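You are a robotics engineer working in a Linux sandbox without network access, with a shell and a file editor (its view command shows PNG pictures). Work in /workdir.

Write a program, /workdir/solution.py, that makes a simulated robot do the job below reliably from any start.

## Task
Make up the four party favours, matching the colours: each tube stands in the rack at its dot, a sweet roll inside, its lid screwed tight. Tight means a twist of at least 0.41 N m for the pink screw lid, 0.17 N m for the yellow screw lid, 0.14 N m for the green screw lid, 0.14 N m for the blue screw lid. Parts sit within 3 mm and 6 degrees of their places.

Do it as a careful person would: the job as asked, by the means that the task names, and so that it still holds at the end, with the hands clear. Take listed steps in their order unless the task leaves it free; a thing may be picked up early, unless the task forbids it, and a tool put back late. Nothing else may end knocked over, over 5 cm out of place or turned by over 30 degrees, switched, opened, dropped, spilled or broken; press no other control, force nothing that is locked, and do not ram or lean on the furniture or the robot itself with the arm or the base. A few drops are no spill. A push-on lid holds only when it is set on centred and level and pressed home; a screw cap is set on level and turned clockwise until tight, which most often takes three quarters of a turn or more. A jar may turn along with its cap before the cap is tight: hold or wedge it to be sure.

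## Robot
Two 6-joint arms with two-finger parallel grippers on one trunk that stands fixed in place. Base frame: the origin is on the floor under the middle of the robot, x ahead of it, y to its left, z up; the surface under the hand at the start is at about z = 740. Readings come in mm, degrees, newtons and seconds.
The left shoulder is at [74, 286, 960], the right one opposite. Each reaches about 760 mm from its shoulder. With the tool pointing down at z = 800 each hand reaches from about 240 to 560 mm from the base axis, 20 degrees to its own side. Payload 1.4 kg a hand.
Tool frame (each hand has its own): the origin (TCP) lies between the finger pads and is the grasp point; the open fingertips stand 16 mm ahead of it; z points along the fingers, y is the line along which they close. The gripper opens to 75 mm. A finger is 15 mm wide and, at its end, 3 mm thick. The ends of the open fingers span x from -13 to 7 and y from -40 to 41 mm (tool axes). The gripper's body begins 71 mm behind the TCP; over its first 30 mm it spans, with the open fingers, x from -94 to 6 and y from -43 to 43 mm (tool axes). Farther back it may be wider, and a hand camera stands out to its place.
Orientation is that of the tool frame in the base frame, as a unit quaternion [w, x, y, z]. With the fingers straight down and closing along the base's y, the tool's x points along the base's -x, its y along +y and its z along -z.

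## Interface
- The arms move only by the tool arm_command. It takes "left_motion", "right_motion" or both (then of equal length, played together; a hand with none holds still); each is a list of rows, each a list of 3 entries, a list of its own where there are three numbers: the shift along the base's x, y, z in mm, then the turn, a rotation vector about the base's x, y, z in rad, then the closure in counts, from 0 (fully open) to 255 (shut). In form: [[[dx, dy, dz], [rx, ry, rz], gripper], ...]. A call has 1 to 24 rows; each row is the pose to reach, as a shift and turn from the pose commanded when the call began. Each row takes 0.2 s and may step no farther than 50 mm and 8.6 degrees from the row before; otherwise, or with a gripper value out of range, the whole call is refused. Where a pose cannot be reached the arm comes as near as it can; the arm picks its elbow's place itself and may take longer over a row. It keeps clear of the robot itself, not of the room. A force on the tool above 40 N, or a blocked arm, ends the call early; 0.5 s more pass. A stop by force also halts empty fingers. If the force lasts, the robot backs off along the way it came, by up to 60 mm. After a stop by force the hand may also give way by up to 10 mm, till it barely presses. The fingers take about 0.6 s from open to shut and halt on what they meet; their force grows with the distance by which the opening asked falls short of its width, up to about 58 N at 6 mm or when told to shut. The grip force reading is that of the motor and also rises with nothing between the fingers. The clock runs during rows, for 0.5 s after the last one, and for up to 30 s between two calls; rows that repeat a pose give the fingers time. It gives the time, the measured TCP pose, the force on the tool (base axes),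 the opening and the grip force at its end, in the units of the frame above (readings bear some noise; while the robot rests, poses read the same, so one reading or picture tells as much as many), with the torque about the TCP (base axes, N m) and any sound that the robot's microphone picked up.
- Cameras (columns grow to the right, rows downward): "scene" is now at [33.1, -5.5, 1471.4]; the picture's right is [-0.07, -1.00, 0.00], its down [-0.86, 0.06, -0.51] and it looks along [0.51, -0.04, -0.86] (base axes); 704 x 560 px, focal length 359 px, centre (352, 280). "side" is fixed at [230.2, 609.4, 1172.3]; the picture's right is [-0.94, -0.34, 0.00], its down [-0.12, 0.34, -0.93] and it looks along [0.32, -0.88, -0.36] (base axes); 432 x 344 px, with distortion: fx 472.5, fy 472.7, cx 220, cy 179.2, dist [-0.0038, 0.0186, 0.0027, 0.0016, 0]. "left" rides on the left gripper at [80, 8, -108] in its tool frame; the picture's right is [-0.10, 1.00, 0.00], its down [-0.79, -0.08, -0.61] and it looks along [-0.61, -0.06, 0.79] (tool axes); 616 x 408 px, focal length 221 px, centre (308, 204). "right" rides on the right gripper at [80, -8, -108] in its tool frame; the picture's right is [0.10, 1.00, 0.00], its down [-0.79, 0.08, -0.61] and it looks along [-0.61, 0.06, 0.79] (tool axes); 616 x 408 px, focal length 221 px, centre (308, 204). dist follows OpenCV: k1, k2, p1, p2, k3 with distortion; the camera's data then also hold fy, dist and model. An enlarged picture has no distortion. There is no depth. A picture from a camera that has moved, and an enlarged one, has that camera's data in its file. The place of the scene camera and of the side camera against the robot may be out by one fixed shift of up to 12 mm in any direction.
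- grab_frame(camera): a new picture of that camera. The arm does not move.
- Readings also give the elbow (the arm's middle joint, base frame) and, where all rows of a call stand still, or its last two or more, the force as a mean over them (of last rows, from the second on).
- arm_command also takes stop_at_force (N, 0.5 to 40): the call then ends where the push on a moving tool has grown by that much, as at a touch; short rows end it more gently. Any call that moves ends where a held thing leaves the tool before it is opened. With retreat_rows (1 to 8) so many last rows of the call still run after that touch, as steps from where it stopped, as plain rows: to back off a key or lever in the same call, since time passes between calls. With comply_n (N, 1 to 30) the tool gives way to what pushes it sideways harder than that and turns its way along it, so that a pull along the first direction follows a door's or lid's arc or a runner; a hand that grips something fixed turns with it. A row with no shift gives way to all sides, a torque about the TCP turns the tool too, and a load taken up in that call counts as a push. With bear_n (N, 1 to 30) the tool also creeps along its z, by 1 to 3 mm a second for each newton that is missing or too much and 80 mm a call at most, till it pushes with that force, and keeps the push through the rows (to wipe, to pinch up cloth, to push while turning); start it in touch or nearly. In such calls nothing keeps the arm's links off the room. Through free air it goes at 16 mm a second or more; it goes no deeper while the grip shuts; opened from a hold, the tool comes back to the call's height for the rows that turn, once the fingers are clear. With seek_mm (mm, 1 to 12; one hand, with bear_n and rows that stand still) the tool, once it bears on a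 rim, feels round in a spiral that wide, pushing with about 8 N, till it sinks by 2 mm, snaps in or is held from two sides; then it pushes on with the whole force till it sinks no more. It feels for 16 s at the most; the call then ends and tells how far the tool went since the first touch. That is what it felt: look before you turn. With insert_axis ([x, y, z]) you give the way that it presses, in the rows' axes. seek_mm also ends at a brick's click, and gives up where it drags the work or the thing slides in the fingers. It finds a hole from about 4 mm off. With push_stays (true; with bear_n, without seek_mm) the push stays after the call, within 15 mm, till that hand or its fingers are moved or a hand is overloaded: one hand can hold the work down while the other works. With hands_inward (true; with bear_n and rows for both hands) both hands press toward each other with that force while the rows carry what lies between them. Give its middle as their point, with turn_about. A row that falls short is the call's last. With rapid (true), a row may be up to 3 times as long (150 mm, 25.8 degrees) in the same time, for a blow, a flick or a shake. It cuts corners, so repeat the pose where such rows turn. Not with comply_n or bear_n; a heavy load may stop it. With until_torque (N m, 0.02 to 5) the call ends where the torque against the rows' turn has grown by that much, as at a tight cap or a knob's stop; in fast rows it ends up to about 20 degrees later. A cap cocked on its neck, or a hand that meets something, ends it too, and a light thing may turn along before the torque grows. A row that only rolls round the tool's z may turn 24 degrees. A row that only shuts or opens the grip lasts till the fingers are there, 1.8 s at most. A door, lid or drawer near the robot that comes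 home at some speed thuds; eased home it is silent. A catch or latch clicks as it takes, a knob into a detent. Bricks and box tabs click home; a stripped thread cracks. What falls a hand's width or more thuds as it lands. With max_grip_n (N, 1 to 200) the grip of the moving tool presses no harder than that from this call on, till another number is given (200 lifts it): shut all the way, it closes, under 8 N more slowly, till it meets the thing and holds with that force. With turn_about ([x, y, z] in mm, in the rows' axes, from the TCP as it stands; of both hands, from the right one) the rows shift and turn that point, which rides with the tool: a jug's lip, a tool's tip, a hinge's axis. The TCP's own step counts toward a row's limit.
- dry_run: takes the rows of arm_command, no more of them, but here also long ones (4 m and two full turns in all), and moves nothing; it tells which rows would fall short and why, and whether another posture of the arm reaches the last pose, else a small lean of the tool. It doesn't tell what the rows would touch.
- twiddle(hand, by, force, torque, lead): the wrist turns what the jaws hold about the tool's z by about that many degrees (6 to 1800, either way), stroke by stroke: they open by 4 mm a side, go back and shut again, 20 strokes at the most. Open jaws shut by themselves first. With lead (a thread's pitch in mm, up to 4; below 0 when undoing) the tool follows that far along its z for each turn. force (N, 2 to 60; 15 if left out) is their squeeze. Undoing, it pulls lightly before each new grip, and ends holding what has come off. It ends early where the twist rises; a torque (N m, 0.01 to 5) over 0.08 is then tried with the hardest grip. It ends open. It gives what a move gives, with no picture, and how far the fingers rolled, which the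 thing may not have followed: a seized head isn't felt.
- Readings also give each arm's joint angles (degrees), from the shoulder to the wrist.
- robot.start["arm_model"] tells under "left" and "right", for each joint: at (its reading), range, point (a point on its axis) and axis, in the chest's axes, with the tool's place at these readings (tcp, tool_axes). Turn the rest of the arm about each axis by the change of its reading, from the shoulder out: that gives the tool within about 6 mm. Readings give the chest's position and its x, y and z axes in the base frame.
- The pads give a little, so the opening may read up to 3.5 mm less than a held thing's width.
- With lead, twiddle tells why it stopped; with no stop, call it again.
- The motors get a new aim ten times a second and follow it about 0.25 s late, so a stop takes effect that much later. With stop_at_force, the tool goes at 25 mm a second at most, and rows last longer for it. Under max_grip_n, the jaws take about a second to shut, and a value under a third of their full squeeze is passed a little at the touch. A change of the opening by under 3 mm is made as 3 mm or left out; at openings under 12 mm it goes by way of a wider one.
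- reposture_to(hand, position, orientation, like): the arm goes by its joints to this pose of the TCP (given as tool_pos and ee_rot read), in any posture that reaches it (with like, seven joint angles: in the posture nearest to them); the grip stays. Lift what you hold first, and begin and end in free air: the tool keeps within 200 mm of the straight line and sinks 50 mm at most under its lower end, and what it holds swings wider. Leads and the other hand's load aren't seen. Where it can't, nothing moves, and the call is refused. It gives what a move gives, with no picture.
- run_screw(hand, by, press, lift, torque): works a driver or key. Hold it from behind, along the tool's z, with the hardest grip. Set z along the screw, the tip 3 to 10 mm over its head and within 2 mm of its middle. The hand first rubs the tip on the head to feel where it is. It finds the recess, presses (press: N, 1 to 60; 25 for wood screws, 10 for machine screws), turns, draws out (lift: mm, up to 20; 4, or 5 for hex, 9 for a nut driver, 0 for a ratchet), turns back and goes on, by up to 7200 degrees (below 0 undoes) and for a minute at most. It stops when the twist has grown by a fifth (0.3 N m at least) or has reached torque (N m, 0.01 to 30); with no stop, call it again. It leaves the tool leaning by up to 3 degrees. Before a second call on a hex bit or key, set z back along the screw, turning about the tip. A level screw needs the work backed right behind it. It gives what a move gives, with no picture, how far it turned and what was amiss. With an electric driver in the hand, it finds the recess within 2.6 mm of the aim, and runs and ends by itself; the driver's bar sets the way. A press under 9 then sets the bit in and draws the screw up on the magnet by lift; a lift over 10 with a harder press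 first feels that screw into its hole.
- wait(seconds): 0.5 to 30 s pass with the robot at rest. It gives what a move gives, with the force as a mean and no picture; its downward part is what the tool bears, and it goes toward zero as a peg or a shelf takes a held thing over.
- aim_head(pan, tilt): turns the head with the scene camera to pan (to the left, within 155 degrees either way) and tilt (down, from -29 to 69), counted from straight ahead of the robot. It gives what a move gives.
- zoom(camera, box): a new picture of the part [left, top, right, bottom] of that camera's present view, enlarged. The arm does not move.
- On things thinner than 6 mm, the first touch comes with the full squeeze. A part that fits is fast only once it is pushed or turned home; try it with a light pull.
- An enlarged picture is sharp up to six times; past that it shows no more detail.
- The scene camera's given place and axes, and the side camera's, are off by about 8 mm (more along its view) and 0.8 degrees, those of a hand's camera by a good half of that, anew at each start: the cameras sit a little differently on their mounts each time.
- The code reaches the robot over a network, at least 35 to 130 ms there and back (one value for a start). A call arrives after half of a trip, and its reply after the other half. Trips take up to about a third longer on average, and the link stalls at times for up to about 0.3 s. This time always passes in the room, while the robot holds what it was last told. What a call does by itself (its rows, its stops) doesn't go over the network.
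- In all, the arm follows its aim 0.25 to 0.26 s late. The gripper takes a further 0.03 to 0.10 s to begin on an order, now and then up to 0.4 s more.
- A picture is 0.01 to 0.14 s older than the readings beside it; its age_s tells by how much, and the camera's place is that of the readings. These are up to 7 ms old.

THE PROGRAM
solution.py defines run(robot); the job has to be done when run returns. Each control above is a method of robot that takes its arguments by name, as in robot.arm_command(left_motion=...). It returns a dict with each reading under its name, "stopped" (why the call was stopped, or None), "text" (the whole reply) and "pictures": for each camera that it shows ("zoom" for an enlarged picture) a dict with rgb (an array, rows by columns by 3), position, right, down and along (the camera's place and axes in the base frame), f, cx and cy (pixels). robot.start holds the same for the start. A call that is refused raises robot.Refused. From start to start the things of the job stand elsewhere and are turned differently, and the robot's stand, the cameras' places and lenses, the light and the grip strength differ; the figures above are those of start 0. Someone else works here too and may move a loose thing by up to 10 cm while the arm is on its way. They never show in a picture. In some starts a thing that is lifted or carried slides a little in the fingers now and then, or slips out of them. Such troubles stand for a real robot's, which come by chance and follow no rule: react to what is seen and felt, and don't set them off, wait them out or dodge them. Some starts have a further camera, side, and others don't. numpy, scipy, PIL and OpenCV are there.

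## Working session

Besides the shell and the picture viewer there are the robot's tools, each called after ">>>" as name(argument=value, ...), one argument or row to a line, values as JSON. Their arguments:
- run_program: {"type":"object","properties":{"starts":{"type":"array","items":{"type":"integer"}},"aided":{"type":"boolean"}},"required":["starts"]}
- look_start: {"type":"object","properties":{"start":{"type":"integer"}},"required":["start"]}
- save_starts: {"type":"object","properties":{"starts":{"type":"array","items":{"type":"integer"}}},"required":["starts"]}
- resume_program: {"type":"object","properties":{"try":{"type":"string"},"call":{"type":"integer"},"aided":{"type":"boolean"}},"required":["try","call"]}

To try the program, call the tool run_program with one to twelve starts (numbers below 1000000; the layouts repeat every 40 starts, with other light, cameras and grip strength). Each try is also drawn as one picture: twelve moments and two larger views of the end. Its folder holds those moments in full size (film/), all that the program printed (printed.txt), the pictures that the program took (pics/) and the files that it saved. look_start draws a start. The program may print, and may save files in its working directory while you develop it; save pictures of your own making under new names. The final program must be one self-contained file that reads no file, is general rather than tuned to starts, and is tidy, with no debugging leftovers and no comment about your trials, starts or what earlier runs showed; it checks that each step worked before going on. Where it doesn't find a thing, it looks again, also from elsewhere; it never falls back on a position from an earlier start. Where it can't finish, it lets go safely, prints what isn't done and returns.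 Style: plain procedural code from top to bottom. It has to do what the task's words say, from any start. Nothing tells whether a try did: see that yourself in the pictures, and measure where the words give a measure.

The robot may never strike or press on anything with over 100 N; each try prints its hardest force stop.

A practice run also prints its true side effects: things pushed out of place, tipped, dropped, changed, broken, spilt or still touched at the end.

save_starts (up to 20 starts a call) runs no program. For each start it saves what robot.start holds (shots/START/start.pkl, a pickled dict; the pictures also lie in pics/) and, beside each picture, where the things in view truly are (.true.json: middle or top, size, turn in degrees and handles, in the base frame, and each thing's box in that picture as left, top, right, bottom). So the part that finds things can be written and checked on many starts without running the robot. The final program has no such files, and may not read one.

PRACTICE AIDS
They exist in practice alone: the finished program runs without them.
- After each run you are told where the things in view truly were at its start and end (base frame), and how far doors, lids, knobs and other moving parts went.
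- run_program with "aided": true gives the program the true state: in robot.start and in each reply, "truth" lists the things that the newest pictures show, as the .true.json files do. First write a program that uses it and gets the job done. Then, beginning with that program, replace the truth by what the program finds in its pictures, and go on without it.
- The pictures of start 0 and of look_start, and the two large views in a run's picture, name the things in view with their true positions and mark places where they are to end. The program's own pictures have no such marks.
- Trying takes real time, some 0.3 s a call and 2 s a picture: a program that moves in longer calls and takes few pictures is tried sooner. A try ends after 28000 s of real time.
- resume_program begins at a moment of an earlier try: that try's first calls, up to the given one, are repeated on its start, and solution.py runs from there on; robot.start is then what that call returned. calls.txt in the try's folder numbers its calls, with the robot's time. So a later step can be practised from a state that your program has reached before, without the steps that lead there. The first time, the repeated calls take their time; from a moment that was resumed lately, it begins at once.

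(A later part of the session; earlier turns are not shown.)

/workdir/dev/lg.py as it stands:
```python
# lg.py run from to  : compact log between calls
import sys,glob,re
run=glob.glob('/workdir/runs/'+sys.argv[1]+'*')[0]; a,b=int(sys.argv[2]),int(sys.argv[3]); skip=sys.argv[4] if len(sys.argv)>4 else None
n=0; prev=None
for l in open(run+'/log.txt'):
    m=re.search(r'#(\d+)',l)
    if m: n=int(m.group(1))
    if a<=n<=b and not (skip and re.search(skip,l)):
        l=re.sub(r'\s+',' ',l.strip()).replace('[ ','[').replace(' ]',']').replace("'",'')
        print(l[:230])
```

>>> run_program(
  starts=[50,53,54,67,79,60,55,56,57,58,59,61],
  aided=true,
)

```text
start 50: the program ran to its end; ended at 1257 s after 795 calls; force stops 0; side effects: none; picture: runs/025_start50/film.png
truly, at the start (base frame, mm): brown favour rack middle [478.0, -142.0, 757.0], turned -95.0 degrees; pink banded tube middle [323.0, 60.0, 785.0], turned -49.0 degrees; pink sweet roll middle [488.0, -311.0, 778.0], turned 148.0 degrees; yellow banded tube middle [385.0, 65.0, 785.0], turned -108.0 degrees; yellow sweet roll middle [374.0, -281.0, 778.0], turned -138.0 degrees; green banded tube middle [488.0, 173.0, 785.0], turned 170.0 degrees; green sweet roll middle [403.0, -233.0, 778.0], turned -86.0 degrees; blue banded tube middle [453.0, 45.0, 785.0], turned -77.0 degrees; blue sweet roll middle [259.0, -312.0, 778.0], turned 145.0 degrees; pink screw lid middle [372.0, -149.0, 749.0], turned -100.0 degrees; yellow screw lid middle [383.0, -73.0, 749.0], turned -95.0 degrees; green screw lid middle [265.0, -220.0, 749.0], turned -53.0 degrees; blue screw lid middle [280.0, -121.0, 749.0], turned -51.0 degrees; pink soap box middle [308.0, 210.0, 756.0], turned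 -90.0 degrees; blue yo-yo box middle [293.0, 305.0, 758.0], turned -90.0 degrees; green crayon box middle [413.0, 275.0, 753.0], turned -90.0 degrees
truly, at the end (base frame, mm): brown favour rack middle [478.0, -142.0, 757.0], turned -95.0 degrees; pink banded tube middle [487.0, -44.0, 793.0], turned -139.0 degrees; pink sweet roll middle [488.0, -45.0, 790.0], turned -157.0 degrees; yellow banded tube middle [482.0, -110.0, 793.0], turned 175.0 degrees; yellow sweet roll middle [483.0, -112.0, 790.0], turned -165.0 degrees; green banded tube middle [476.0, -176.0, 793.0], turned -7.0 degrees; green sweet roll middle [474.0, -174.0, 790.0], turned 133.0 degrees; blue banded tube middle [469.0, -242.0, 793.0], turned 105.0 degrees; blue sweet roll middle [471.0, -243.0, 790.0], turned -104.0 degrees; pink screw lid middle [487.0, -44.0, 832.0], turned 11.0 degrees; yellow screw lid middle [482.0, -110.0, 832.0], turned 21.0 degrees; green screw lid middle [476.0, -176.0, 832.0], turned -38.0 degrees; blue screw lid middle [469.0, -242.0, 832.0], turned -24.0 degrees; brown shipping box back bottom flap middle [297.0, 485.0, 751.0], turned to 0.0 degrees (shut 90.0, open 0.0); brown shipping box right bottom flap middle [301.0, 455.0, 744.0], turned to -0.0 degrees (shut 90.0, open 0.0); blue yo-yo box middle [293.0, 305.0, 758.0], turned -90.0 degrees
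truly, parts that move: brown shipping box back bottom flap turns from 90 (shut) to 0 (open) degrees: 0 at the start, 0 to 0 on the way, 0 at the end; brown shipping box right bottom flap turns from 90 (shut) to 0 (open) degrees: -0 at the start, -0 to -0 on the way, -0 at the end
errors [-0.3  0.   0.  -0.6 -2.5 -1.8] [-0.1  0.2 -0.   1.3 -1.1 -3.5] [ 8.3 -6.6]
troubles: ["#566 the load won't line up with the rack"] real 1604 s
All four favours are tight and stand in the rack.

start 53: the program ran to its end; ended at 1426 s after 936 calls; force stops 0; side effects: none; picture: runs/025_start53/film.png
truly, at the start (base frame, mm): brown favour rack middle [646.0, 41.0, 757.0], turned 79.0 degrees; pink banded tube middle [436.0, 60.0, 785.0], turned 149.0 degrees; pink sweet roll middle [682.0, -194.0, 778.0], turned 131.0 degrees; yellow banded tube middle [495.0, 230.0, 785.0], turned 161.0 degrees; yellow sweet roll middle [460.0, -110.0, 778.0], turned -119.0 degrees; green banded tube middle [396.0, 233.0, 785.0], turned 138.0 degrees; green sweet roll middle [531.0, -211.0, 778.0], turned 111.0 degrees; blue banded tube middle [458.0, 153.0, 785.0], turned 37.0 degrees; blue sweet roll middle [453.0, -181.0, 778.0], turned 153.0 degrees; pink screw lid middle [564.0, -140.0, 749.0], turned -80.0 degrees; yellow screw lid middle [523.0, 76.0, 749.0], turned 130.0 degrees; green screw lid middle [458.0, -15.0, 749.0], turned -176.0 degrees; blue screw lid middle [389.0, -31.0, 749.0], turned -167.0 degrees; pink soap box middle [458.0, 310.0, 756.0], turned -90.0 degrees; blue yo-yo box middle [443.0, 405.0, 758.0], turned -90.0 degrees; yellow ribbon spool middle [550.0, -592.0, 771.0], turned 176.0 degrees
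truly, at the end (base frame, mm): brown favour rack middle [646.0, 41.0, 757.0], turned 79.0 degrees; pink banded tube middle [628.0, -57.0, 793.0], turned 77.0 degrees; pink sweet roll middle [628.0, -58.0, 790.0], turned 70.0 degrees; yellow banded tube middle [640.0, 8.0, 793.0], turned 59.0 degrees; yellow sweet roll middle [639.0, 5.0, 790.0], turned 174.0 degrees; green banded tube middle [653.0, 72.0, 793.0], turned 27.0 degrees; green sweet roll middle [654.0, 72.0, 790.0], turned 99.0 degrees; blue banded tube middle [665.0, 137.0, 793.0], turned -29.0 degrees; blue sweet roll middle [666.0, 136.0, 790.0], turned 122.0 degrees; pink screw lid middle [628.0, -57.0, 832.0], turned 83.0 degrees; yellow screw lid middle [640.0, 8.0, 832.0], turned -33.0 degrees; green screw lid middle [653.0, 72.0, 832.0], turned -83.0 degrees; blue screw lid middle [665.0, 137.0, 832.0], turned 6.0 degrees; blue yo-yo box middle [443.0, 405.0, 758.0], turned -90.0 degrees; pink soap box middle [458.0, 310.0, 756.0], turned -90.0 degrees; brown shipping box right bottom flap middle [451.0, 555.0, 744.0], turned to -0.0 degrees (shut 90.0, open 0.0)
truly, parts that move: brown shipping box right bottom flap turns from 90 (shut) to 0 (open) degrees: -0 at the start, -0 to -0 on the way, -0 at the end
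errors [ 0.6  0.1 -0.1  0.6  1.5 -3.9] [ 0.1  0.  -0.1  0.3 -0.8 -1. ] [-11.4   5.3]
troubles: ["#533 the green tube isn't where it was", "#576 the green filled isn't where it was", "#894 the brown rack isn't where it was"] real 1844 s
All four favours are tight and stand in the rack.

start 54: the program ran to its end; ended at 1370 s after 837 calls; force stops 0; side effects: none; picture: runs/025_start54/film.png
truly, at the start (base frame, mm): brown favour rack middle [566.0, -47.0, 757.0], turned -93.0 degrees; pink banded tube middle [303.0, -2.0, 785.0], turned 153.0 degrees; pink sweet roll middle [403.0, -245.0, 778.0], turned 49.0 degrees; yellow banded tube middle [487.0, 124.0, 785.0], turned 177.0 degrees; yellow sweet roll middle [338.0, -168.0, 778.0], turned 173.0 degrees; green banded tube middle [276.0, 131.0, 785.0], turned 90.0 degrees; green sweet roll middle [444.0, -177.0, 778.0], turned 20.0 degrees; blue banded tube middle [411.0, 118.0, 785.0], turned 130.0 degrees; blue sweet roll middle [300.0, -237.0, 778.0], turned 168.0 degrees; pink screw lid middle [452.0, -112.0, 749.0], turned -62.0 degrees; yellow screw lid middle [452.0, 14.0, 749.0], turned -113.0 degrees; green screw lid middle [344.0, -103.0, 749.0], turned -113.0 degrees; blue screw lid middle [381.0, 39.0, 749.0], turned 173.0 degrees; pink soap box middle [358.0, 260.0, 756.0], turned -90.0 degrees; blue yo-yo box middle [343.0, 355.0, 758.0], turned -90.0 degrees; green crayon box middle [463.0, 325.0, 753.0], turned -90.0 degrees
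truly, at the end (base frame, mm): brown favour rack middle [566.0, -47.0, 757.0], turned -93.0 degrees; pink banded tube middle [569.0, 52.0, 793.0], turned 97.0 degrees; pink sweet roll middle [571.0, 50.0, 790.0], turned 38.0 degrees; yellow banded tube middle [568.0, -14.0, 793.0], turned 63.0 degrees; yellow sweet roll middle [568.0, -15.0, 790.0], turned 119.0 degrees; green banded tube middle [565.0, -80.0, 793.0], turned -3.0 degrees; green sweet roll middle [565.0, -81.0, 790.0], turned -23.0 degrees; blue banded tube middle [561.0, -146.0, 793.0], turned 58.0 degrees; blue sweet roll middle [561.0, -146.0, 790.0], turned 143.0 degrees; pink screw lid middle [569.0, 52.0, 832.0], turned 80.0 degrees; yellow screw lid middle [568.0, -14.0, 832.0], turned -36.0 degrees; green screw lid middle [565.0, -80.0, 832.0], turned -2.0 degrees; blue screw lid middle [561.0, -146.0, 832.0], turned -55.0 degrees; blue yo-yo box middle [343.0, 355.0, 758.0], turned -90.0 degrees; brown shipping box right bottom flap middle [351.0, 505.0, 744.0], turned to -0.0 degrees (shut 90.0, open 0.0); brown shipping box back bottom flap middle [347.0, 535.0, 751.0], turned to 0.0 degrees (shut 90.0, open 0.0)
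truly, parts that move: brown shipping box right bottom flap turns from 90 (shut) to 0 (open) degrees: -0 at the start, -0 to -0 on the way, -0 at the end; brown shipping box back bottom flap turns from 90 (shut) to 0 (open) degrees: 0 at the start, 0 to 0 on the way, 0 at the end
errors [ 0.2  0.2 -0.1 -0.8  0.2  2.2] [-0.3  0.1 -0.1 -2.5 -2.2 -2.3] [-25.4   4.6]
troubles: ["#516 the green filled isn't where it was"] real 1760 s
All four favours are tight and stand in the rack.

start 67: the program ran to its end; ended at 1381 s after 851 calls; force stops 0; side effects: none; picture: runs/025_start67/film.png
truly, at the start (base frame, mm): brown favour rack middle [699.0, -47.0, 757.0], turned -85.0 degrees; pink banded tube middle [419.0, 20.0, 785.0], turned -37.0 degrees; pink sweet roll middle [658.0, -289.0, 778.0], turned -73.0 degrees; yellow banded tube middle [569.0, 110.0, 785.0], turned -152.0 degrees; yellow sweet roll middle [413.0, -282.0, 778.0], turned 140.0 degrees; green banded tube middle [408.0, 96.0, 785.0], turned 102.0 degrees; green sweet roll middle [541.0, -235.0, 778.0], turned 169.0 degrees; blue banded tube middle [510.0, 10.0, 785.0], turned -110.0 degrees; blue sweet roll middle [468.0, -269.0, 778.0], turned -170.0 degrees; pink screw lid middle [500.0, -145.0, 749.0], turned -96.0 degrees; yellow screw lid middle [567.0, -78.0, 749.0], turned -54.0 degrees; green screw lid middle [420.0, -194.0, 749.0], turned 144.0 degrees; blue screw lid middle [455.0, -62.0, 749.0], turned -153.0 degrees; pink soap box middle [458.0, 210.0, 756.0], turned -90.0 degrees; blue yo-yo box middle [443.0, 305.0, 758.0], turned -90.0 degrees; green crayon box middle [563.0, 275.0, 753.0], turned -90.0 degrees
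truly, at the end (base frame, mm): brown favour rack middle [699.0, -47.0, 757.0], turned -85.0 degrees; pink banded tube middle [690.0, 51.0, 793.0], turned -78.0 degrees; pink sweet roll middle [691.0, 53.0, 790.0], turned -68.0 degrees; yellow banded tube middle [697.0, -15.0, 793.0], turned 107.0 degrees; yellow sweet roll middle [696.0, -13.0, 790.0], turned 99.0 degrees; green banded tube middle [702.0, -80.0, 793.0], turned 26.0 degrees; green sweet roll middle [700.0, -80.0, 790.0], turned 131.0 degrees; blue banded tube middle [707.0, -146.0, 793.0], turned 157.0 degrees; blue sweet roll middle [706.0, -148.0, 790.0], turned 165.0 degrees; pink screw lid middle [690.0, 51.0, 832.0], turned 77.0 degrees; yellow screw lid middle [696.0, -15.0, 832.0], turned 49.0 degrees; green screw lid middle [702.0, -80.0, 832.0], turned -79.0 degrees; blue screw lid middle [707.0, -146.0, 832.0], turned -136.0 degrees; brown shipping box back bottom flap middle [447.0, 485.0, 751.0], turned to 0.0 degrees (shut 90.0, open 0.0); brown shipping box right bottom flap middle [451.0, 455.0, 744.0], turned to -0.0 degrees (shut 90.0, open 0.0); blue yo-yo box middle [443.0, 305.0, 758.0], turned -90.0 degrees
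truly, parts that move: brown shipping box back bottom flap turns from 90 (shut) to 0 (open) degrees: 0 at the start, 0 to 0 on the way, 0 at the end; brown shipping box right bottom flap turns from 90 (shut) to 0 (open) degrees: -0 at the start, -0 to -0 on the way, -0 at the end
errors [-0.4  0.  -0.1 -0.6 -1.4 -1.2] [-0.4 -0.1  0.1 -1.2 -0.7  0.5] [2.3 3.1]
troubles: None real 1728 s
All four favours are tight and stand in the rack.

start 79: the program ran to its end; ended at 1434 s after 909 calls; force stops 0; side effects: none; picture: runs/025_start79/film.png
truly, at the start (base frame, mm): brown favour rack middle [681.0, -10.0, 757.0], turned -100.0 degrees; pink banded tube middle [573.0, 221.0, 785.0], turned -87.0 degrees; pink sweet roll middle [482.0, -57.0, 778.0], turned 37.0 degrees; yellow banded tube middle [469.0, 290.0, 785.0], turned -51.0 degrees; yellow sweet roll middle [432.0, -42.0, 778.0], turned -161.0 degrees; green banded tube middle [459.0, 166.0, 785.0], turned 106.0 degrees; green sweet roll middle [553.0, -126.0, 778.0], turned 0.0 degrees; blue banded tube middle [481.0, 96.0, 785.0], turned 119.0 degrees; blue sweet roll middle [410.0, -143.0, 778.0], turned 115.0 degrees; pink screw lid middle [576.0, 3.0, 749.0], turned -87.0 degrees; yellow screw lid middle [559.0, 90.0, 749.0], turned 55.0 degrees; green screw lid middle [462.0, 23.0, 749.0], turned 18.0 degrees; blue screw lid middle [390.0, 99.0, 749.0], turned 58.0 degrees; pink soap box middle [458.0, 360.0, 756.0], turned -90.0 degrees; blue yo-yo box middle [443.0, 455.0, 758.0], turned -90.0 degrees; green crayon box middle [563.0, 425.0, 753.0], turned -90.0 degrees
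truly, at the end (base frame, mm): brown favour rack middle [681.0, -10.0, 757.0], turned -100.0 degrees; pink banded tube middle [699.0, 87.0, 793.0], turned 58.0 degrees; pink sweet roll middle [700.0, 85.0, 790.0], turned -140.0 degrees; yellow banded tube middle [686.0, 22.0, 793.0], turned 150.0 degrees; yellow sweet roll middle [686.0, 22.0, 790.0], turned 88.0 degrees; green banded tube middle [674.0, -43.0, 793.0], turned -12.0 degrees; green sweet roll middle [672.0, -43.0, 790.0], turned -64.0 degrees; blue banded tube middle [664.0, -108.0, 793.0], turned 7.0 degrees; blue sweet roll middle [662.0, -109.0, 790.0], turned 40.0 degrees; pink screw lid middle [699.0, 87.0, 832.0], turned -115.0 degrees; yellow screw lid middle [686.0, 22.0, 832.0], turned 100.0 degrees; green screw lid middle [674.0, -43.0, 832.0], turned 103.0 degrees; blue screw lid middle [664.0, -108.0, 832.0], turned 137.0 degrees; blue yo-yo box middle [443.0, 455.0, 758.0], turned -90.0 degrees; pink soap box middle [458.0, 360.0, 756.0], turned -90.0 degrees; brown shipping box right bottom flap middle [451.0, 605.0, 744.0], turned to -0.0 degrees (shut 90.0, open 0.0)
truly, parts that move: brown shipping box right bottom flap turns from 90 (shut) to 0 (open) degrees: -0 at the start, -0 to -0 on the way, -0 at the end
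errors [ 0.1  0.1 -0.1 -1.6  0.8  0.9] [ 0.1  0.2  0.   1.   0.7 -1.9] [-12.1  12.8]
troubles: None real 1901 s
All four favours are tight and stand in the rack.

start 60: the program ran to its end; ended at 1358 s after 879 calls; force stops 0; side effects: none; picture: runs/025_start60/film.png
truly, at the start (base frame, mm): brown favour rack middle [677.0, -134.0, 757.0], turned -75.0 degrees; pink banded tube middle [472.0, 43.0, 785.0], turned 173.0 degrees; pink sweet roll middle [469.0, -221.0, 778.0], turned 149.0 degrees; yellow banded tube middle [572.0, 61.0, 785.0], turned 52.0 degrees; yellow sweet roll middle [527.0, -215.0, 778.0], turned 1.0 degrees; green banded tube middle [496.0, 141.0, 785.0], turned -39.0 degrees; green sweet roll middle [574.0, -223.0, 778.0], turned -119.0 degrees; blue banded tube middle [537.0, -19.0, 785.0], turned 177.0 degrees; blue sweet roll middle [413.0, -297.0, 778.0], turned 93.0 degrees; pink screw lid middle [552.0, -159.0, 749.0], turned -93.0 degrees; yellow screw lid middle [468.0, -56.0, 749.0], turned 161.0 degrees; green screw lid middle [407.0, -150.0, 749.0], turned 80.0 degrees; blue screw lid middle [388.0, 30.0, 749.0], turned 107.0 degrees; brown shipping box back bottom flap middle [447.0, 485.0, 751.0], turned to 0.0 degrees (shut 90.0, open 0.0); brown shipping box right bottom flap middle [451.0, 455.0, 744.0], turned to -0.0 degrees (shut 90.0, open 0.0); blue yo-yo box middle [443.0, 305.0, 758.0], turned -90.0 degrees
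truly, at the end (base frame, mm): brown favour rack middle [677.0, -134.0, 757.0], turned -75.0 degrees; pink banded tube middle [652.0, -38.0, 793.0], turned 82.0 degrees; pink sweet roll middle [652.0, -36.0, 790.0], turned 93.0 degrees; yellow banded tube middle [669.0, -103.0, 793.0], turned -20.0 degrees; yellow sweet roll middle [667.0, -101.0, 790.0], turned -32.0 degrees; green banded tube middle [686.0, -166.0, 793.0], turned -159.0 degrees; green sweet roll middle [687.0, -168.0, 790.0], turned 159.0 degrees; blue banded tube middle [701.0, -231.0, 793.0], turned 80.0 degrees; blue sweet roll middle [699.0, -229.0, 790.0], turned 46.0 degrees; pink screw lid middle [652.0, -38.0, 832.0], turned 101.0 degrees; yellow screw lid middle [669.0, -103.0, 832.0], turned -80.0 degrees; green screw lid middle [686.0, -167.0, 832.0], turned -136.0 degrees; blue screw lid middle [701.0, -231.0, 832.0], turned -145.0 degrees; brown shipping box back bottom flap middle [447.0, 485.0, 751.0], turned to 0.0 degrees (shut 90.0, open 0.0); blue yo-yo box middle [443.0, 305.0, 758.0], turned -90.0 degrees; brown shipping box back wall middle [533.0, 485.0, 751.0], turned to 178.0 degrees (shut 90.0, open 0.0)
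truly, parts that move: brown shipping box back bottom flap turns from 90 (shut) to 0 (open) degrees: 0 at the start, 0 to 0 on the way, 0 at the end; brown shipping box right bottom flap turns from 90 (shut) to 0 (open) degrees: -0 at the start, -0 to -0 on the way, -0 at the end; brown shipping box back wall turns from 90 (shut) to 0 (open) degrees: 178 at the start, 178 to 178 on the way, 178 at the end
errors [-0.1  0.1  0.1  2.4 -1.   4.6] [-0.3  0.1 -0.1  1.9 -0.9  2.7] [15.5  1.2]
troubles: None real 1759 s
All four favours are tight and stand in the rack.

start 55: the program ran to its end; ended at 1344 s after 825 calls; force stops 0; side effects: none; picture: runs/025_start55/film.png
truly, at the start (base frame, mm): brown favour rack middle [627.0, -52.0, 757.0], turned 86.0 degrees; pink banded tube middle [465.0, -94.0, 785.0], turned 0.0 degrees; pink sweet roll middle [580.0, -266.0, 778.0], turned 84.0 degrees; yellow banded tube middle [554.0, 157.0, 785.0], turned -84.0 degrees; yellow sweet roll middle [323.0, -310.0, 778.0], turned 5.0 degrees; green banded tube middle [371.0, 16.0, 785.0], turned 15.0 degrees; green sweet roll middle [472.0, -228.0, 778.0], turned -75.0 degrees; blue banded tube middle [502.0, 68.0, 785.0], turned -119.0 degrees; blue sweet roll middle [481.0, -294.0, 778.0], turned -39.0 degrees; pink screw lid middle [444.0, -154.0, 749.0], turned -97.0 degrees; yellow screw lid middle [536.0, -69.0, 749.0], turned 171.0 degrees; green screw lid middle [343.0, -172.0, 749.0], turned 12.0 degrees; blue screw lid middle [443.0, -32.0, 749.0], turned -120.0 degrees; pink soap box middle [408.0, 210.0, 756.0], turned -90.0 degrees; blue yo-yo box middle [393.0, 305.0, 758.0], turned -90.0 degrees; green crayon box middle [513.0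, 275.0, 753.0], turned -90.0 degrees
truly, at the end (base frame, mm): brown favour rack middle [627.0, -52.0, 757.0], turned 86.0 degrees; pink banded tube middle [622.0, -151.0, 793.0], turned -95.0 degrees; pink sweet roll middle [622.0, -149.0, 790.0], turned 13.0 degrees; yellow banded tube middle [626.0, -85.0, 793.0], turned 129.0 degrees; yellow sweet roll middle [627.0, -87.0, 790.0], turned -11.0 degrees; green banded tube middle [629.0, -20.0, 793.0], turned -80.0 degrees; green sweet roll middle [630.0, -18.0, 790.0], turned -138.0 degrees; blue banded tube middle [634.0, 47.0, 793.0], turned -179.0 degrees; blue sweet roll middle [635.0, 47.0, 790.0], turned -26.0 degrees; pink screw lid middle [622.0, -151.0, 832.0], turned -28.0 degrees; yellow screw lid middle [626.0, -85.0, 832.0], turned -120.0 degrees; green screw lid middle [629.0, -20.0, 832.0], turned 145.0 degrees; blue screw lid middle [634.0, 47.0, 832.0], turned 36.0 degrees; brown shipping box back bottom flap middle [397.0, 485.0, 751.0], turned to 0.0 degrees (shut 90.0, open 0.0); brown shipping box right bottom flap middle [401.0, 455.0, 744.0], turned to -0.0 degrees (shut 90.0, open 0.0); blue yo-yo box middle [393.0, 305.0, 758.0], turned -90.0 degrees
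truly, parts that move: brown shipping box back bottom flap turns from 90 (shut) to 0 (open) degrees: 0 at the start, 0 to 0 on the way, 0 at the end; brown shipping box right bottom flap turns from 90 (shut) to 0 (open) degrees: -0 at the start, -0 to -0 on the way, -0 at the end
errors [-0.  -0.  -0.1 -1.1 -2.4 -3.2] [ 1.   0.1 -0.1 -1.7  0.5 -1.9] [11.1 -4.1]
troubles: ["#277 the yellow lid isn't where it was", "#778 the brown rack isn't where it was"] real 1747 s
All four favours are tight and stand in the rack.

start 56: the program ran to its end; ended at 1260 s after 767 calls; force stops 0; side effects: none; picture: runs/025_start56/film.png
truly, at the start (base frame, mm): brown favour rack middle [628.0, -157.0, 757.0], turned -94.0 degrees; pink banded tube middle [382.0, 78.0, 785.0], turned 104.0 degrees; pink sweet roll middle [416.0, -301.0, 778.0], turned 50.0 degrees; yellow banded tube middle [580.0, 24.0, 785.0], turned -112.0 degrees; yellow sweet roll middle [337.0, -298.0, 778.0], turned 95.0 degrees; green banded tube middle [357.0, -58.0, 785.0], turned 165.0 degrees; green sweet roll middle [415.0, -233.0, 778.0], turned -36.0 degrees; blue banded tube middle [464.0, 35.0, 785.0], turned 63.0 degrees; blue sweet roll middle [464.0, -283.0, 778.0], turned -7.0 degrees; pink screw lid middle [534.0, -213.0, 749.0], turned -107.0 degrees; yellow screw lid middle [472.0, -122.0, 749.0], turned 61.0 degrees; green screw lid middle [342.0, -224.0, 749.0], turned 170.0 degrees; blue screw lid middle [397.0, -135.0, 749.0], turned 116.0 degrees; pink soap box middle [408.0, 160.0, 756.0], turned -90.0 degrees; blue yo-yo box middle [393.0, 255.0, 758.0], turned -90.0 degrees; green crayon box middle [513.0, 225.0, 753.0], turned -90.0 degrees
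truly, at the end (base frame, mm): brown favour rack middle [628.0, -157.0, 757.0], turned -94.0 degrees; pink banded tube middle [635.0, -59.0, 793.0], turned -7.0 degrees; pink sweet roll middle [636.0, -58.0, 790.0], turned -25.0 degrees; yellow banded tube middle [631.0, -124.0, 793.0], turned 161.0 degrees; yellow sweet roll middle [632.0, -127.0, 790.0], turned 68.0 degrees; green banded tube middle [626.0, -190.0, 793.0], turned 98.0 degrees; green sweet roll middle [627.0, -192.0, 790.0], turned -78.0 degrees; blue banded tube middle [622.0, -256.0, 793.0], turned -20.0 degrees; blue sweet roll middle [622.0, -254.0, 790.0], turned -29.0 degrees; pink screw lid middle [635.0, -59.0, 832.0], turned 31.0 degrees; yellow screw lid middle [631.0, -124.0, 832.0], turned -169.0 degrees; green screw lid middle [626.0, -190.0, 832.0], turned -52.0 degrees; blue screw lid middle [622.0, -256.0, 832.0], turned -110.0 degrees; brown shipping box back bottom flap middle [397.0, 435.0, 751.0], turned to 0.0 degrees (shut 90.0, open 0.0); brown shipping box right bottom flap middle [401.0, 405.0, 744.0], turned to -0.0 degrees (shut 90.0, open 0.0); blue yo-yo box middle [393.0, 255.0, 758.0], turned -90.0 degrees
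truly, parts that move: brown shipping box right bottom flap turns from 90 (shut) to 0 (open) degrees: -0 at the start, -0 to -0 on the way, -0 at the end; brown shipping box back bottom flap turns from 90 (shut) to 0 (open) degrees: 0 at the start, 0 to 0 on the way, 0 at the end
errors [ 0.2  0.2  0.2  3.6 -0.5  0.6] [ 0.4 -0.   0.   2.5 -0.3 -2.9] [32.9  5.3]
troubles: ['#48 it slipped out of the fingers'] real 1626 s
All four favours are tight and stand in the rack.

start 57: the program ran to its end; ended at 1355 s after 850 calls; force stops 0; side effects: none; picture: runs/025_start57/film.png
truly, at the start (base frame, mm): brown favour rack middle [626.0, 4.0, 757.0], turned -80.0 degrees; pink banded tube middle [421.0, 150.0, 785.0], turned -80.0 degrees; pink sweet roll middle [515.0, -170.0, 778.0], turned -79.0 degrees; yellow banded tube middle [530.0, 191.0, 785.0], turned -102.0 degrees; yellow sweet roll middle [374.0, -156.0, 778.0], turned -95.0 degrees; green banded tube middle [390.0, 219.0, 785.0], turned -15.0 degrees; green sweet roll middle [493.0, -109.0, 778.0], turned 85.0 degrees; blue banded tube middle [416.0, 75.0, 785.0], turned -98.0 degrees; blue sweet roll middle [469.0, -159.0, 778.0], turned -53.0 degrees; pink screw lid middle [463.0, -50.0, 749.0], turned -89.0 degrees; yellow screw lid middle [478.0, 41.0, 749.0], turned -109.0 degrees; green screw lid middle [388.0, -86.0, 749.0], turned 48.0 degrees; blue screw lid middle [383.0, -12.0, 749.0], turned -43.0 degrees; pink soap box middle [408.0, 310.0, 756.0], turned -90.0 degrees; blue yo-yo box middle [393.0, 405.0, 758.0], turned -90.0 degrees; green crayon box middle [513.0, 375.0, 753.0], turned -90.0 degrees
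truly, at the end (base frame, mm): brown favour rack middle [626.0, 4.0, 757.0], turned -80.0 degrees; pink banded tube middle [610.0, 101.0, 793.0], turned -176.0 degrees; pink sweet roll middle [610.0, 102.0, 790.0], turned -22.0 degrees; yellow banded tube middle [621.0, 36.0, 793.0], turned -178.0 degrees; yellow sweet roll middle [621.0, 35.0, 790.0], turned -121.0 degrees; green banded tube middle [632.0, -29.0, 793.0], turned -135.0 degrees; green sweet roll middle [634.0, -28.0, 790.0], turned 24.0 degrees; blue banded tube middle [643.0, -93.0, 793.0], turned 160.0 degrees; blue sweet roll middle [644.0, -92.0, 790.0], turned -108.0 degrees; pink screw lid middle [610.0, 101.0, 832.0], turned 26.0 degrees; yellow screw lid middle [621.0, 36.0, 832.0], turned -16.0 degrees; green screw lid middle [632.0, -29.0, 832.0], turned 144.0 degrees; blue screw lid middle [643.0, -93.0, 832.0], turned 60.0 degrees; blue yo-yo box middle [393.0, 405.0, 758.0], turned -90.0 degrees; pink soap box middle [408.0, 310.0, 756.0], turned -90.0 degrees; brown shipping box right bottom flap middle [401.0, 555.0, 744.0], turned to -0.0 degrees (shut 90.0, open 0.0)
truly, parts that move: brown shipping box right bottom flap turns from 90 (shut) to 0 (open) degrees: -0 at the start, -0 to -0 on the way, -0 at the end
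errors [-0.7  0.1 -0.1  1.8 -4.   2.1] [ 0.5  0.   0.  -0.3  1.6 -1.2] [ 13.4 -15.4]
troubles: ['#448 it slipped out of the fingers'] real 1737 s
All four favours are tight and stand in the rack.

start 58: the program ran to its end; ended at 1209 s after 768 calls; force stops 0; side effects: none; picture: runs/025_start58/film.png
truly, at the start (base frame, mm): brown favour rack middle [513.0, 17.0, 757.0], turned -72.0 degrees; pink banded tube middle [276.0, 124.0, 785.0], turned -144.0 degrees; pink sweet roll middle [454.0, -149.0, 778.0], turned -173.0 degrees; yellow banded tube middle [461.0, 214.0, 785.0], turned -51.0 degrees; yellow sweet roll middle [226.0, -102.0, 778.0], turned 32.0 degrees; green banded tube middle [423.0, 279.0, 785.0], turned 100.0 degrees; green sweet roll middle [397.0, -107.0, 778.0], turned -172.0 degrees; blue banded tube middle [380.0, 103.0, 785.0], turned -106.0 degrees; blue sweet roll middle [323.0, -158.0, 778.0], turned 121.0 degrees; pink screw lid middle [390.0, -41.0, 749.0], turned 21.0 degrees; yellow screw lid middle [361.0, 42.0, 749.0], turned 93.0 degrees; green screw lid middle [294.0, -82.0, 749.0], turned -54.0 degrees; blue screw lid middle [269.0, 21.0, 749.0], turned -156.0 degrees; pink soap box middle [308.0, 310.0, 756.0], turned -90.0 degrees; green crayon box middle [413.0, 375.0, 753.0], turned -90.0 degrees; address label middle [524.0, 360.0, 815.0], turned -90.0 degrees
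truly, at the end (base frame, mm): brown favour rack middle [513.0, 17.0, 757.0], turned -72.0 degrees; pink banded tube middle [482.0, 111.0, 793.0], turned 148.0 degrees; pink sweet roll middle [482.0, 112.0, 790.0], turned 155.0 degrees; yellow banded tube middle [502.0, 48.0, 793.0], turned -149.0 degrees; yellow sweet roll middle [503.0, 50.0, 790.0], turned -51.0 degrees; green banded tube middle [524.0, -14.0, 793.0], turned -9.0 degrees; green sweet roll middle [524.0, -15.0, 790.0], turned 125.0 degrees; blue banded tube middle [543.0, -77.0, 793.0], turned -162.0 degrees; blue sweet roll middle [543.0, -78.0, 790.0], turned 89.0 degrees; pink screw lid middle [482.0, 111.0, 832.0], turned 141.0 degrees; yellow screw lid middle [502.0, 48.0, 832.0], turned -138.0 degrees; green screw lid middle [524.0, -14.0, 832.0], turned 89.0 degrees; blue screw lid middle [543.0, -77.0, 832.0], turned -7.0 degrees; blue yo-yo box middle [293.0, 405.0, 758.0], turned -90.0 degrees; pink soap box middle [308.0, 310.0, 756.0], turned -90.0 degrees; brown shipping box right bottom flap middle [301.0, 555.0, 744.0], turned to -0.0 degrees (shut 90.0, open 0.0)
truly, parts that move: brown shipping box right bottom flap turns from 90 (shut) to 0 (open) degrees: -0 at the start, -0 to -0 on the way, -0 at the end
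errors [0.5 0.2 0.1 2.4 1.3 2.4] [ 0.1 -0.   0.  -0.1 -1.7  1.7] [-4.   1.5]
troubles: None real 1600 s
All four favours are tight and stand in the rack.

start 59: the program ran to its end; ended at 1388 s after 852 calls; force stops 0; side effects: none; picture: runs/025_start59/film.png
truly, at the start (base frame, mm): brown favour rack middle [528.0, 12.0, 757.0], turned 98.0 degrees; pink banded tube middle [358.0, 234.0, 785.0], turned -154.0 degrees; pink sweet roll middle [509.0, -171.0, 778.0], turned -19.0 degrees; yellow banded tube middle [489.0, 255.0, 785.0], turned -78.0 degrees; yellow sweet roll middle [405.0, -74.0, 778.0], turned 2.0 degrees; green banded tube middle [319.0, 296.0, 785.0], turned -88.0 degrees; green sweet roll middle [317.0, -56.0, 778.0], turned -159.0 degrees; blue banded tube middle [470.0, 195.0, 785.0], turned -72.0 degrees; blue sweet roll middle [271.0, -137.0, 778.0], turned 102.0 degrees; pink screw lid middle [411.0, 130.0, 749.0], turned -72.0 degrees; yellow screw lid middle [398.0, 27.0, 749.0], turned -82.0 degrees; green screw lid middle [308.0, 4.0, 749.0], turned 12.0 degrees; blue screw lid middle [333.0, 142.0, 749.0], turned -58.0 degrees; pink soap box middle [308.0, 360.0, 756.0], turned -90.0 degrees; blue yo-yo box middle [293.0, 455.0, 758.0], turned -90.0 degrees; green crayon box middle [413.0, 425.0, 753.0], turned -90.0 degrees
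truly, at the end (base frame, mm): brown favour rack middle [528.0, 12.0, 757.0], turned 98.0 degrees; pink banded tube middle [543.0, -85.0, 793.0], turned 124.0 degrees; pink sweet roll middle [541.0, -87.0, 790.0], turned 8.0 degrees; yellow banded tube middle [533.0, -21.0, 793.0], turned 164.0 degrees; yellow sweet roll middle [535.0, -22.0, 790.0], turned -68.0 degrees; green banded tube middle [523.0, 45.0, 793.0], turned -61.0 degrees; green sweet roll middle [524.0, 46.0, 790.0], turned 157.0 degrees; blue banded tube middle [515.0, 109.0, 793.0], turned -117.0 degrees; blue sweet roll middle [512.0, 108.0, 790.0], turned 47.0 degrees; pink screw lid middle [543.0, -85.0, 832.0], turned 105.0 degrees; yellow screw lid middle [533.0, -21.0, 832.0], turned 40.0 degrees; green screw lid middle [523.0, 45.0, 832.0], turned 98.0 degrees; blue screw lid middle [515.0, 109.0, 832.0], turned 29.0 degrees; blue yo-yo box middle [293.0, 455.0, 758.0], turned -90.0 degrees; pink soap box middle [308.0, 360.0, 756.0], turned -90.0 degrees; yellow ribbon spool middle [400.0, -542.0, 771.0], turned 176.0 degrees
errors [ 0.3  0.1 -0.   2.  -0.7 -1.5] [ 0.5  0.2  0.1  1.3  0.7 -2.4] [8.3 6.4]
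troubles: ['#633 it slipped out of the fingers', "#796 the brown rack isn't where it was"] real 1791 s
All four favours are tight and stand in the rack.

start 61: the program ran to its end; ended at 1735 s after 1124 calls; force stops 0; side effects: none; picture: runs/025_start61/film.png
truly, at the start (base frame, mm): brown favour rack middle [582.0, -74.0, 757.0], turned 76.0 degrees; pink banded tube middle [354.0, 6.0, 785.0], turned -159.0 degrees; pink sweet roll middle [426.0, -188.0, 778.0], turned 131.0 degrees; yellow banded tube middle [479.0, 146.0, 785.0], turned -60.0 degrees; yellow sweet roll middle [349.0, -206.0, 778.0], turned 119.0 degrees; green banded tube middle [363.0, 125.0, 785.0], turned 162.0 degrees; green sweet roll middle [471.0, -197.0, 778.0], turned 169.0 degrees; blue banded tube middle [427.0, 87.0, 785.0], turned -89.0 degrees; blue sweet roll middle [417.0, -134.0, 778.0], turned 60.0 degrees; pink screw lid middle [472.0, -127.0, 749.0], turned -99.0 degrees; yellow screw lid middle [475.0, -22.0, 749.0], turned 180.0 degrees; green screw lid middle [361.0, -79.0, 749.0], turned -109.0 degrees; blue screw lid middle [347.0, -147.0, 749.0], turned 89.0 degrees; pink soap box middle [358.0, 260.0, 756.0], turned -90.0 degrees; blue yo-yo box middle [343.0, 355.0, 758.0], turned -90.0 degrees; green crayon box middle [463.0, 325.0, 753.0], turned -90.0 degrees
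truly, at the end (base frame, mm): brown favour rack middle [582.0, -74.0, 757.0], turned 76.0 degrees; pink banded tube middle [558.0, -169.0, 793.0], turned 105.0 degrees; pink sweet roll middle [559.0, -171.0, 790.0], turned 47.0 degrees; yellow banded tube middle [574.0, -107.0, 793.0], turned 171.0 degrees; yellow sweet roll middle [573.0, -106.0, 790.0], turned 38.0 degrees; green banded tube middle [589.0, -43.0, 793.0], turned 57.0 degrees; green sweet roll middle [588.0, -42.0, 790.0], turned 111.0 degrees; blue banded tube middle [607.0, 21.0, 793.0], turned 128.0 degrees; blue sweet roll middle [608.0, 23.0, 790.0], turned -60.0 degrees; pink screw lid middle [558.0, -169.0, 832.0], turned -7.0 degrees; yellow screw lid middle [574.0, -107.0, 832.0], turned -117.0 degrees; green screw lid middle [589.0, -43.0, 832.0], turned 1.0 degrees; blue screw lid middle [607.0, 21.0, 832.0], turned 161.0 degrees; blue yo-yo box middle [343.0, 355.0, 758.0], turned -90.0 degrees; brown shipping box right bottom flap middle [351.0, 505.0, 744.0], turned to -0.0 degrees (shut 90.0, open 0.0); brown shipping box back bottom flap middle [347.0, 535.0, 751.0], turned to 0.0 degrees (shut 90.0, open 0.0)
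truly, parts that move: brown shipping box right bottom flap turns from 90 (shut) to 0 (open) degrees: -0 at the start, -0 to -0 on the way, -0 at the end; brown shipping box back bottom flap turns from 90 (shut) to 0 (open) degrees: 0 at the start, 0 to 0 on the way, 0 at the end
errors [ 0.5  0.4  0.1  0.3  0.5 -3.4] [-0.1  0.1  0.2  1.1 -0.8  0.7] [0.4 0.5]
troubles: ["#873 the brown rack isn't where it was", "#875 the brown rack isn't where it was", "#913 the brown rack isn't where it was", "#955 the brown rack isn't where it was", "#965 the brown rack isn't where it was", "#967 the brown rack isn't where it was", "#1018 the load won't line up with the rack", "#1060 the brown rack isn't where it was", "#1062 the brown rack isn't where it was"] real 2273 s
All four favours are tight and stand in the rack.
```

```bash
cd /workdir/dev; cp -r ../src ../bak/src6; cat > twist.py <<'EOF'
import sys,glob,re
for run in sorted(sum([glob.glob('/workdir/runs/'+a+'*') for a in sys.argv[1:]],[])):
    out=[]; inside=False
    for l in open(run+'/log.txt'):
        if l.startswith('STEP'): c=l.split()[1]
        if l.startswith(' > tighten'): inside=True; T=[]
        elif l.startswith(' >') and inside:
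            inside=False; out.append('%s[%s]'%(c[0],' '.join('%.2f/%.2f'%t for t in T[-3:]).replace('0.','.')))
        m=re.search(r'Tz (\S+) (\S+)',l)
        if m and inside: T.append((float(m.group(1)),-float(m.group(2))))
    print(run[-2:],*out)
EOF
python3 twist.py 025; grep -h -o "heard.*\|sound.*" ../runs/025*/log.txt | sort | uniq -c | sort -rn | head; python3 sinks.py all 025 | cut -c1-140
```

```text
50 p[.51/.48 .64/.53 .70/.62] y[.28/.27 .29/.27 .57/.53] g[.23/.22 .26/.18 .47/.42] b[.22/.25 .30/.23 .65/.57]
53 y[.32/.24 .31/.24 .62/.56] p[.57/.48 .68/.50 .74/.65] g[.27/.20 .28/.20 .61/.54] b[.28/.19 .24/.23 .46/.40]
54 p[.52/.40 .61/.49 .67/.55] y[.32/.27 .35/.28 .40/.33] g[.27/.21 .36/.26 .70/.60] b[.23/.26 .25/.21 .48/.43]
55 p[.52/.43 .63/.53 .67/.64] y[.33/.25 .27/.28 .47/.46] g[.29/.22 .24/.22 .39/.38] b[.27/.19 .24/.18 .42/.31]
56 p[.48/.39 .59/.46 .68/.56] y[.32/.27 .29/.19 .52/.47] g[.28/.29 .27/.19 .56/.46] b[.28/.21 .28/.24 .40/.32]
57 y[.35/.28 .31/.27 .64/.57] b[.26/.24 .28/.21 .58/.51] p[.54/.49 .61/.53 .70/.63] g[.28/.21 .31/.24 .52/.43]
58 p[.49/.44 .59/.55 .67/.63] y[.29/.26 .30/.25 .57/.46] g[.23/.17 .26/.24 .39/.31] b[.21/.19 .24/.23 .52/.46]
59 g[.27/.20 .25/.23 .51/.44] y[.32/.30 .34/.25 .60/.55] b[.26/.16 .27/.28 .45/.42] p[.56/.49 .61/.55 .67/.59]
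60 p[.60/.51 .61/.51 .72/.66] y[.28/.23 .32/.24 .37/.36] g[.26/.22 .29/.26 .50/.42] b[.26/.22 .25/.20 .47/.35]
61 y[.30/.24 .29/.25 .45/.49] p[.47/.38 .52/.45 .71/.61] g[.28/.22 .23/.19 .50/.47] b[.24/.16 .29/.21 .54/.47]
67 y[.30/.23 .32/.27 .66/.53] g[.24/.22 .34/.25 .57/.44] b[.27/.21 .31/.27 .41/.36] p[.44/.36 .52/.42 .69/.54]
79 p[.51/.38 .63/.53 .65/.57] y[.27/.25 .29/.21 .64/.58] b[.30/.21 .26/.22 .44/.42] g[.26/.18 .37/.25 .53/.47]
[(('capped', 11.0, 'CAUGHT'), 33), (('capped', 11.0, 'free'), 48), (('capped', 26.0, 'free'), 48), (('lid', 7.0, 'CAUGHT'), 6), (('lid', 7.0
start53 #239 capped t50 d11 from [0.4 -0.6 5.6] err [-0.2 0.2 5.7] 0.4 to [0.1 -1.1 -3.8] slid 0.4 lean 0.8
start53 #251 capped t50 d11 from [0.4 -1.5 4.2] err [1.8 -1.1 6.1] 0.5 to [-2.1 -3.5 -2.5] slid 0.9 lean 0.5
start53 #532 roll t0 d8 from [-1.3 0.2 5.1] err [-0.8 -0.1 -1.6] 0.1 to [-1.3 0.2 5.1] slid 2.2 lean 4.3
start53 #575 lid t20 d7 from [-0. -0.2 4.3] err [8.3 -2. 4.2] 2.2 to [-0. -0.2 4.3] slid 0.1 lean 2.9
start53 #688 capped t50 d11 from [-0.5 -0.2 4. ] err [0.6 -0.1 6.1] 0.4 to [-0.9 -0.9 -3.5] slid 0.4 lean 0.4
start53 #696 capped t50 d11 from [-1. -0.6 3.3] err [1.3 -1.1 6.8] 0.6 to [-1.4 -1.1 -3.4] slid 0.4 lean 2.6
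start54 #203 capped t40 d11 from [0.4 -0.1 4.4] err [1.9 -1.1 6.2] 0.6 to [0.8 0.7 -3.3] slid 1.1 lean 1.6
start54 #209 capped t40 d11 from [-0. 0.6 7.3] err [0.5 -0.4 5.6] 0.2 to [0.2 0.6 -3.3] slid 0.8 lean 1.0
start54 #515 lid t10 d7 from [-0. -0.3 4.1] err [10.4 -2.8 3. ] 2.7 to [-0. -0.3 4.1] slid 0.1 lean 3.4
start54 #523 lid t10 d7 from [0.9 -1.2 5.3] err [-1.3 2.1 4. ] 0.9 to [0.9 -0.5 -1.3] slid 0.1 lean 1.8
start55 #407 capped t45 d11 from [0. 0.1 5.3] err [0.2 -0.1 5.6] 0.2 to [-0.1 -0.8 -3.6] slid 0.2 lean 0.7
start55 #413 capped t45 d11 from [0.6 -1. 7. ] err [0.2 -0.1 6.1] 0.6 to [0.1 -0.4 -3.1] slid 0.6 lean 1.0
start57 #227 capped t40 d11 from [0. -0. 4.6] err [0.2 -0.4 5.1] 0.4 to [1. 1.1 -4.1] slid 0.1 lean 0.2
start57 #233 capped t40 d11 from [0.4 0.5 6.7] err [1.5 0.2 5.3] 0.5 to [0.8 0.8 -3.7] slid 1.2 lean 1.0
start57 #411 capped t45 d11 from [-0.3 0.3 5.5] err [1.7 0.6 5.9] 0.6 to [-0. 0.9 -3.6] slid 0.9 lean 1.2
start57 #423 capped t45 d11 from [-0.5 0.5 3. ] err [-0.1 0. 5.9] 0.2 to [-0.7 0.9 -3.7] slid 0.5 lean 0.9
start57 #812 capped t50 d11 from [0.2 -0.1 5.9] err [1.8 0.2 6. ] 0.7 to [0.6 0.7 -3.4] slid 1.0 lean 1.8
start57 #822 capped t50 d11 from [0. 0.8 2.7] err [1.1 0.1 5.8] 0.5 to [0.4 0.8 -3.5] slid 1.1 lean 1.8
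start57 #830 capped t50 d11 from [0.5 -1.2 4.8] err [1.6 1.1 5.6] 0.8 to [0.6 0.8 -3.8] slid 0.6 lean 0.5
start58 #374 capped t20 d11 from [0.6 -0.3 6.3] err [0.4 0.6 4.8] 0.2 to [1.3 0.1 -4.5] slid 0.0 lean 0.6
start58 #386 capped t20 d11 from [0.9 1.3 4.7] err [-0.5 -0. 4.8] 0.2 to [1.4 1.1 -4.7] slid 0.1 lean 0.5
start59 #835 capped t50 d11 from [-0.6 -0. 5.2] err [-0.3 0.8 6. ] 1.2 to [0.1 -0.9 -3.5] slid 0.2 lean 1.1
start60 #118 lid t40 d7 from [0.6 0.2 4.5] err [5.7 5.8 8.7] 2.2 to [5.6 5.1 -0.6] slid 0.2 lean 2.7
start60 #130 lid t40 d7 from [1.4 0.6 3.3] err [4.2 5.4 8.2] 2.0 to [6.1 5.4 -1. ] slid 0.6 lean 2.1
start60 #248 capped t50 d11 from [-0.3 0.2 4.6] err [2.3 0.8 6.8] 0.7 to [0.3 -0. -3. ] slid 1.0 lean 2.7
start60 #260 capped t50 d11 from [0.3 1. 6.6] err [3. 2.4 7. ] 1.2 to [-0.1 0.4 -1.9] slid 2.2 lean 3.3
start60 #270 capped t50 d11 from [0.3 -0.4 5.2] err [3.2 1.9 6.8] 1.2 to [0.4 0.1 -2.8] slid 1.0 lean 3.7
start60 #366 lid t30 d7 from [0.3 0. 3.5] err [2.1 1.4 6.4] 0.7 to [2.1 2.1 -0.2] slid 0.1 lean 0.7
start61 #872 capped t45 d11 from [0.4 -0.1 4.9] err [0. -0.8 5.9] 0.4 to [0.4 -0.1 4.9] slid 0.1 lean 0.8
start61 #954 capped t45 d11 from [-0.3 0.3 4.4] err [1.2 -1.1 7.3] 0.6 to [-0.3 0.3 4.4] slid 0.6 lean 0.4
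start61 #964 capped t45 d11 from [-0.1 -0.6 3.4] err [0.8 -1.4 6.8] 0.9 to [-0.1 -0.6 3.4] slid 1.2 lean 0.7
start61 #1059 capped t45 d11 from [-0. -0.5 7.1] err [0.4 -1.6 5.2] 0.7 to [-0. -0.5 7.1] slid 0.9 lean 0.6
start67 #425 capped t58 d11 from [0.5 0.2 6.2] err [0.3 1.6 5.4] 1.0 to [0.1 1.9 -3.8] slid 0.2 lean 0.4
start79 #255 capped t58 d11 from [-0.6 0.4 4.3] err [3.2 0.3 6.9] 1.3 to [-0.1 0.9 -2.5] slid 1.0 lean 3.1
start79 #268 capped t58 d11 from [0.8 1.3 3.8] err [1.8 -1. 7.5] 1.0 to [2.3 1.5 -2.6] slid 1.2 lean 2.1
start79 #846 capped t58 d11 from [0.1 -0.6 3.4] err [1.9 -0.8 6. ] 0.7 to [0.4 0.3 -3.2] slid 1.2 lean 1.0
start79 #856 capped t58 d11 from [0.1 1.1 5.5] err [2.1 0.6 6.4] 1.0 to [-0.6 0.4 -3.4] slid 0.8 lean 3.0
start79 #867 capped t58 d11 from [-0.4 -0.4 4.2] err [3.2 0.6 5.5] 0.4 to [-1.5 2. -4.5] slid 0.5 lean 1.4
start79 #879 capped t58 d11 from [0.7 0.1 6.1] err [1.1 0.3 4.9] 0.8 to [0.1 1.4 -4.4] slid 0.4 lean 0.3
start79 #889 capped t58 d11 from [-0.6 2. 5.2] err [1.7 0.3 5.5] 0.7 to [-0.8 1. -4.1] slid 1.4 lean 1.2
```

```bash
cd /workdir/dev; python3 lg.py 025_start61 840 1124 "^  #|line_up|> |capped q|true" | grep -E "STEP|rack q|TROUBLE|both|sunk" | sed -E 's/fit (#[0-9]+) brown rack (q[-0-9.]+) .* moved (\[[^]]*\]).*/\1 \2 \3/' | tr '\n' ' ' | sed 's/STEP/\nSTEP/g; s/both://g' | cut -c1-900
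```

```text
#866 q0.82 [-0.4 -0.1 -2.6]  [-2.6 -0.7 33.1] #869 q0.64 [-0.8 -2. 2.3]  [2.7 0.6 11.3] #871 q0.62 [-0.4 -0.3 -0.5]  [0.4 -0.1 4.9] TROUBLE #873 the brown rack isnt where it was #873 q0.32 [-0.4 0.2 -1.4] sunk 11 CAUGHT TROUBLE #875 the brown rack isnt where it was #875 q0.35 [-0.2 -0.1 -0.2] #908 q0.82 [0.3 -0.2 -2.]  [0.4 1. 33.5] #911 q0.57 [-0.6 -1.7 2.1]  [3.8 -0.3 9.8] TROUBLE #913 the brown rack isnt where it was #913 q0.32 [-0.6 -0.6 -0.1] #948 q0.86 [-1.5 -2.1 -1.9]  [0.6 -0.9 33.] #951 q0.57 [-0.1 -0.7 0.4]  [3.4 0.8 11.1] #953 q0.52 [0.1 0.1 1.1]  [-0.3 0.3 4.4] TROUBLE #955 the brown rack isnt where it was #955 q0.29 [-0.2 0.4 -1.6] sunk 11 CAUGHT #957 q0.47 [0.1 0.1 0.2]  [-1.4 -0.2 2.5] #959 q0.50 [-0.1 0.1 0.]  [0.4 0.7 4.7] #961 q0.77 [0.1 0.7 -0.3]  [-0.8 -1.7 7.5] #963 q0.42 [-0.3 -0.6 -0.3]  [-0.1 -0.6 3.4] TROUBLE #965 the brown rack isnt where it was #965 q0.31 [-0.4
```

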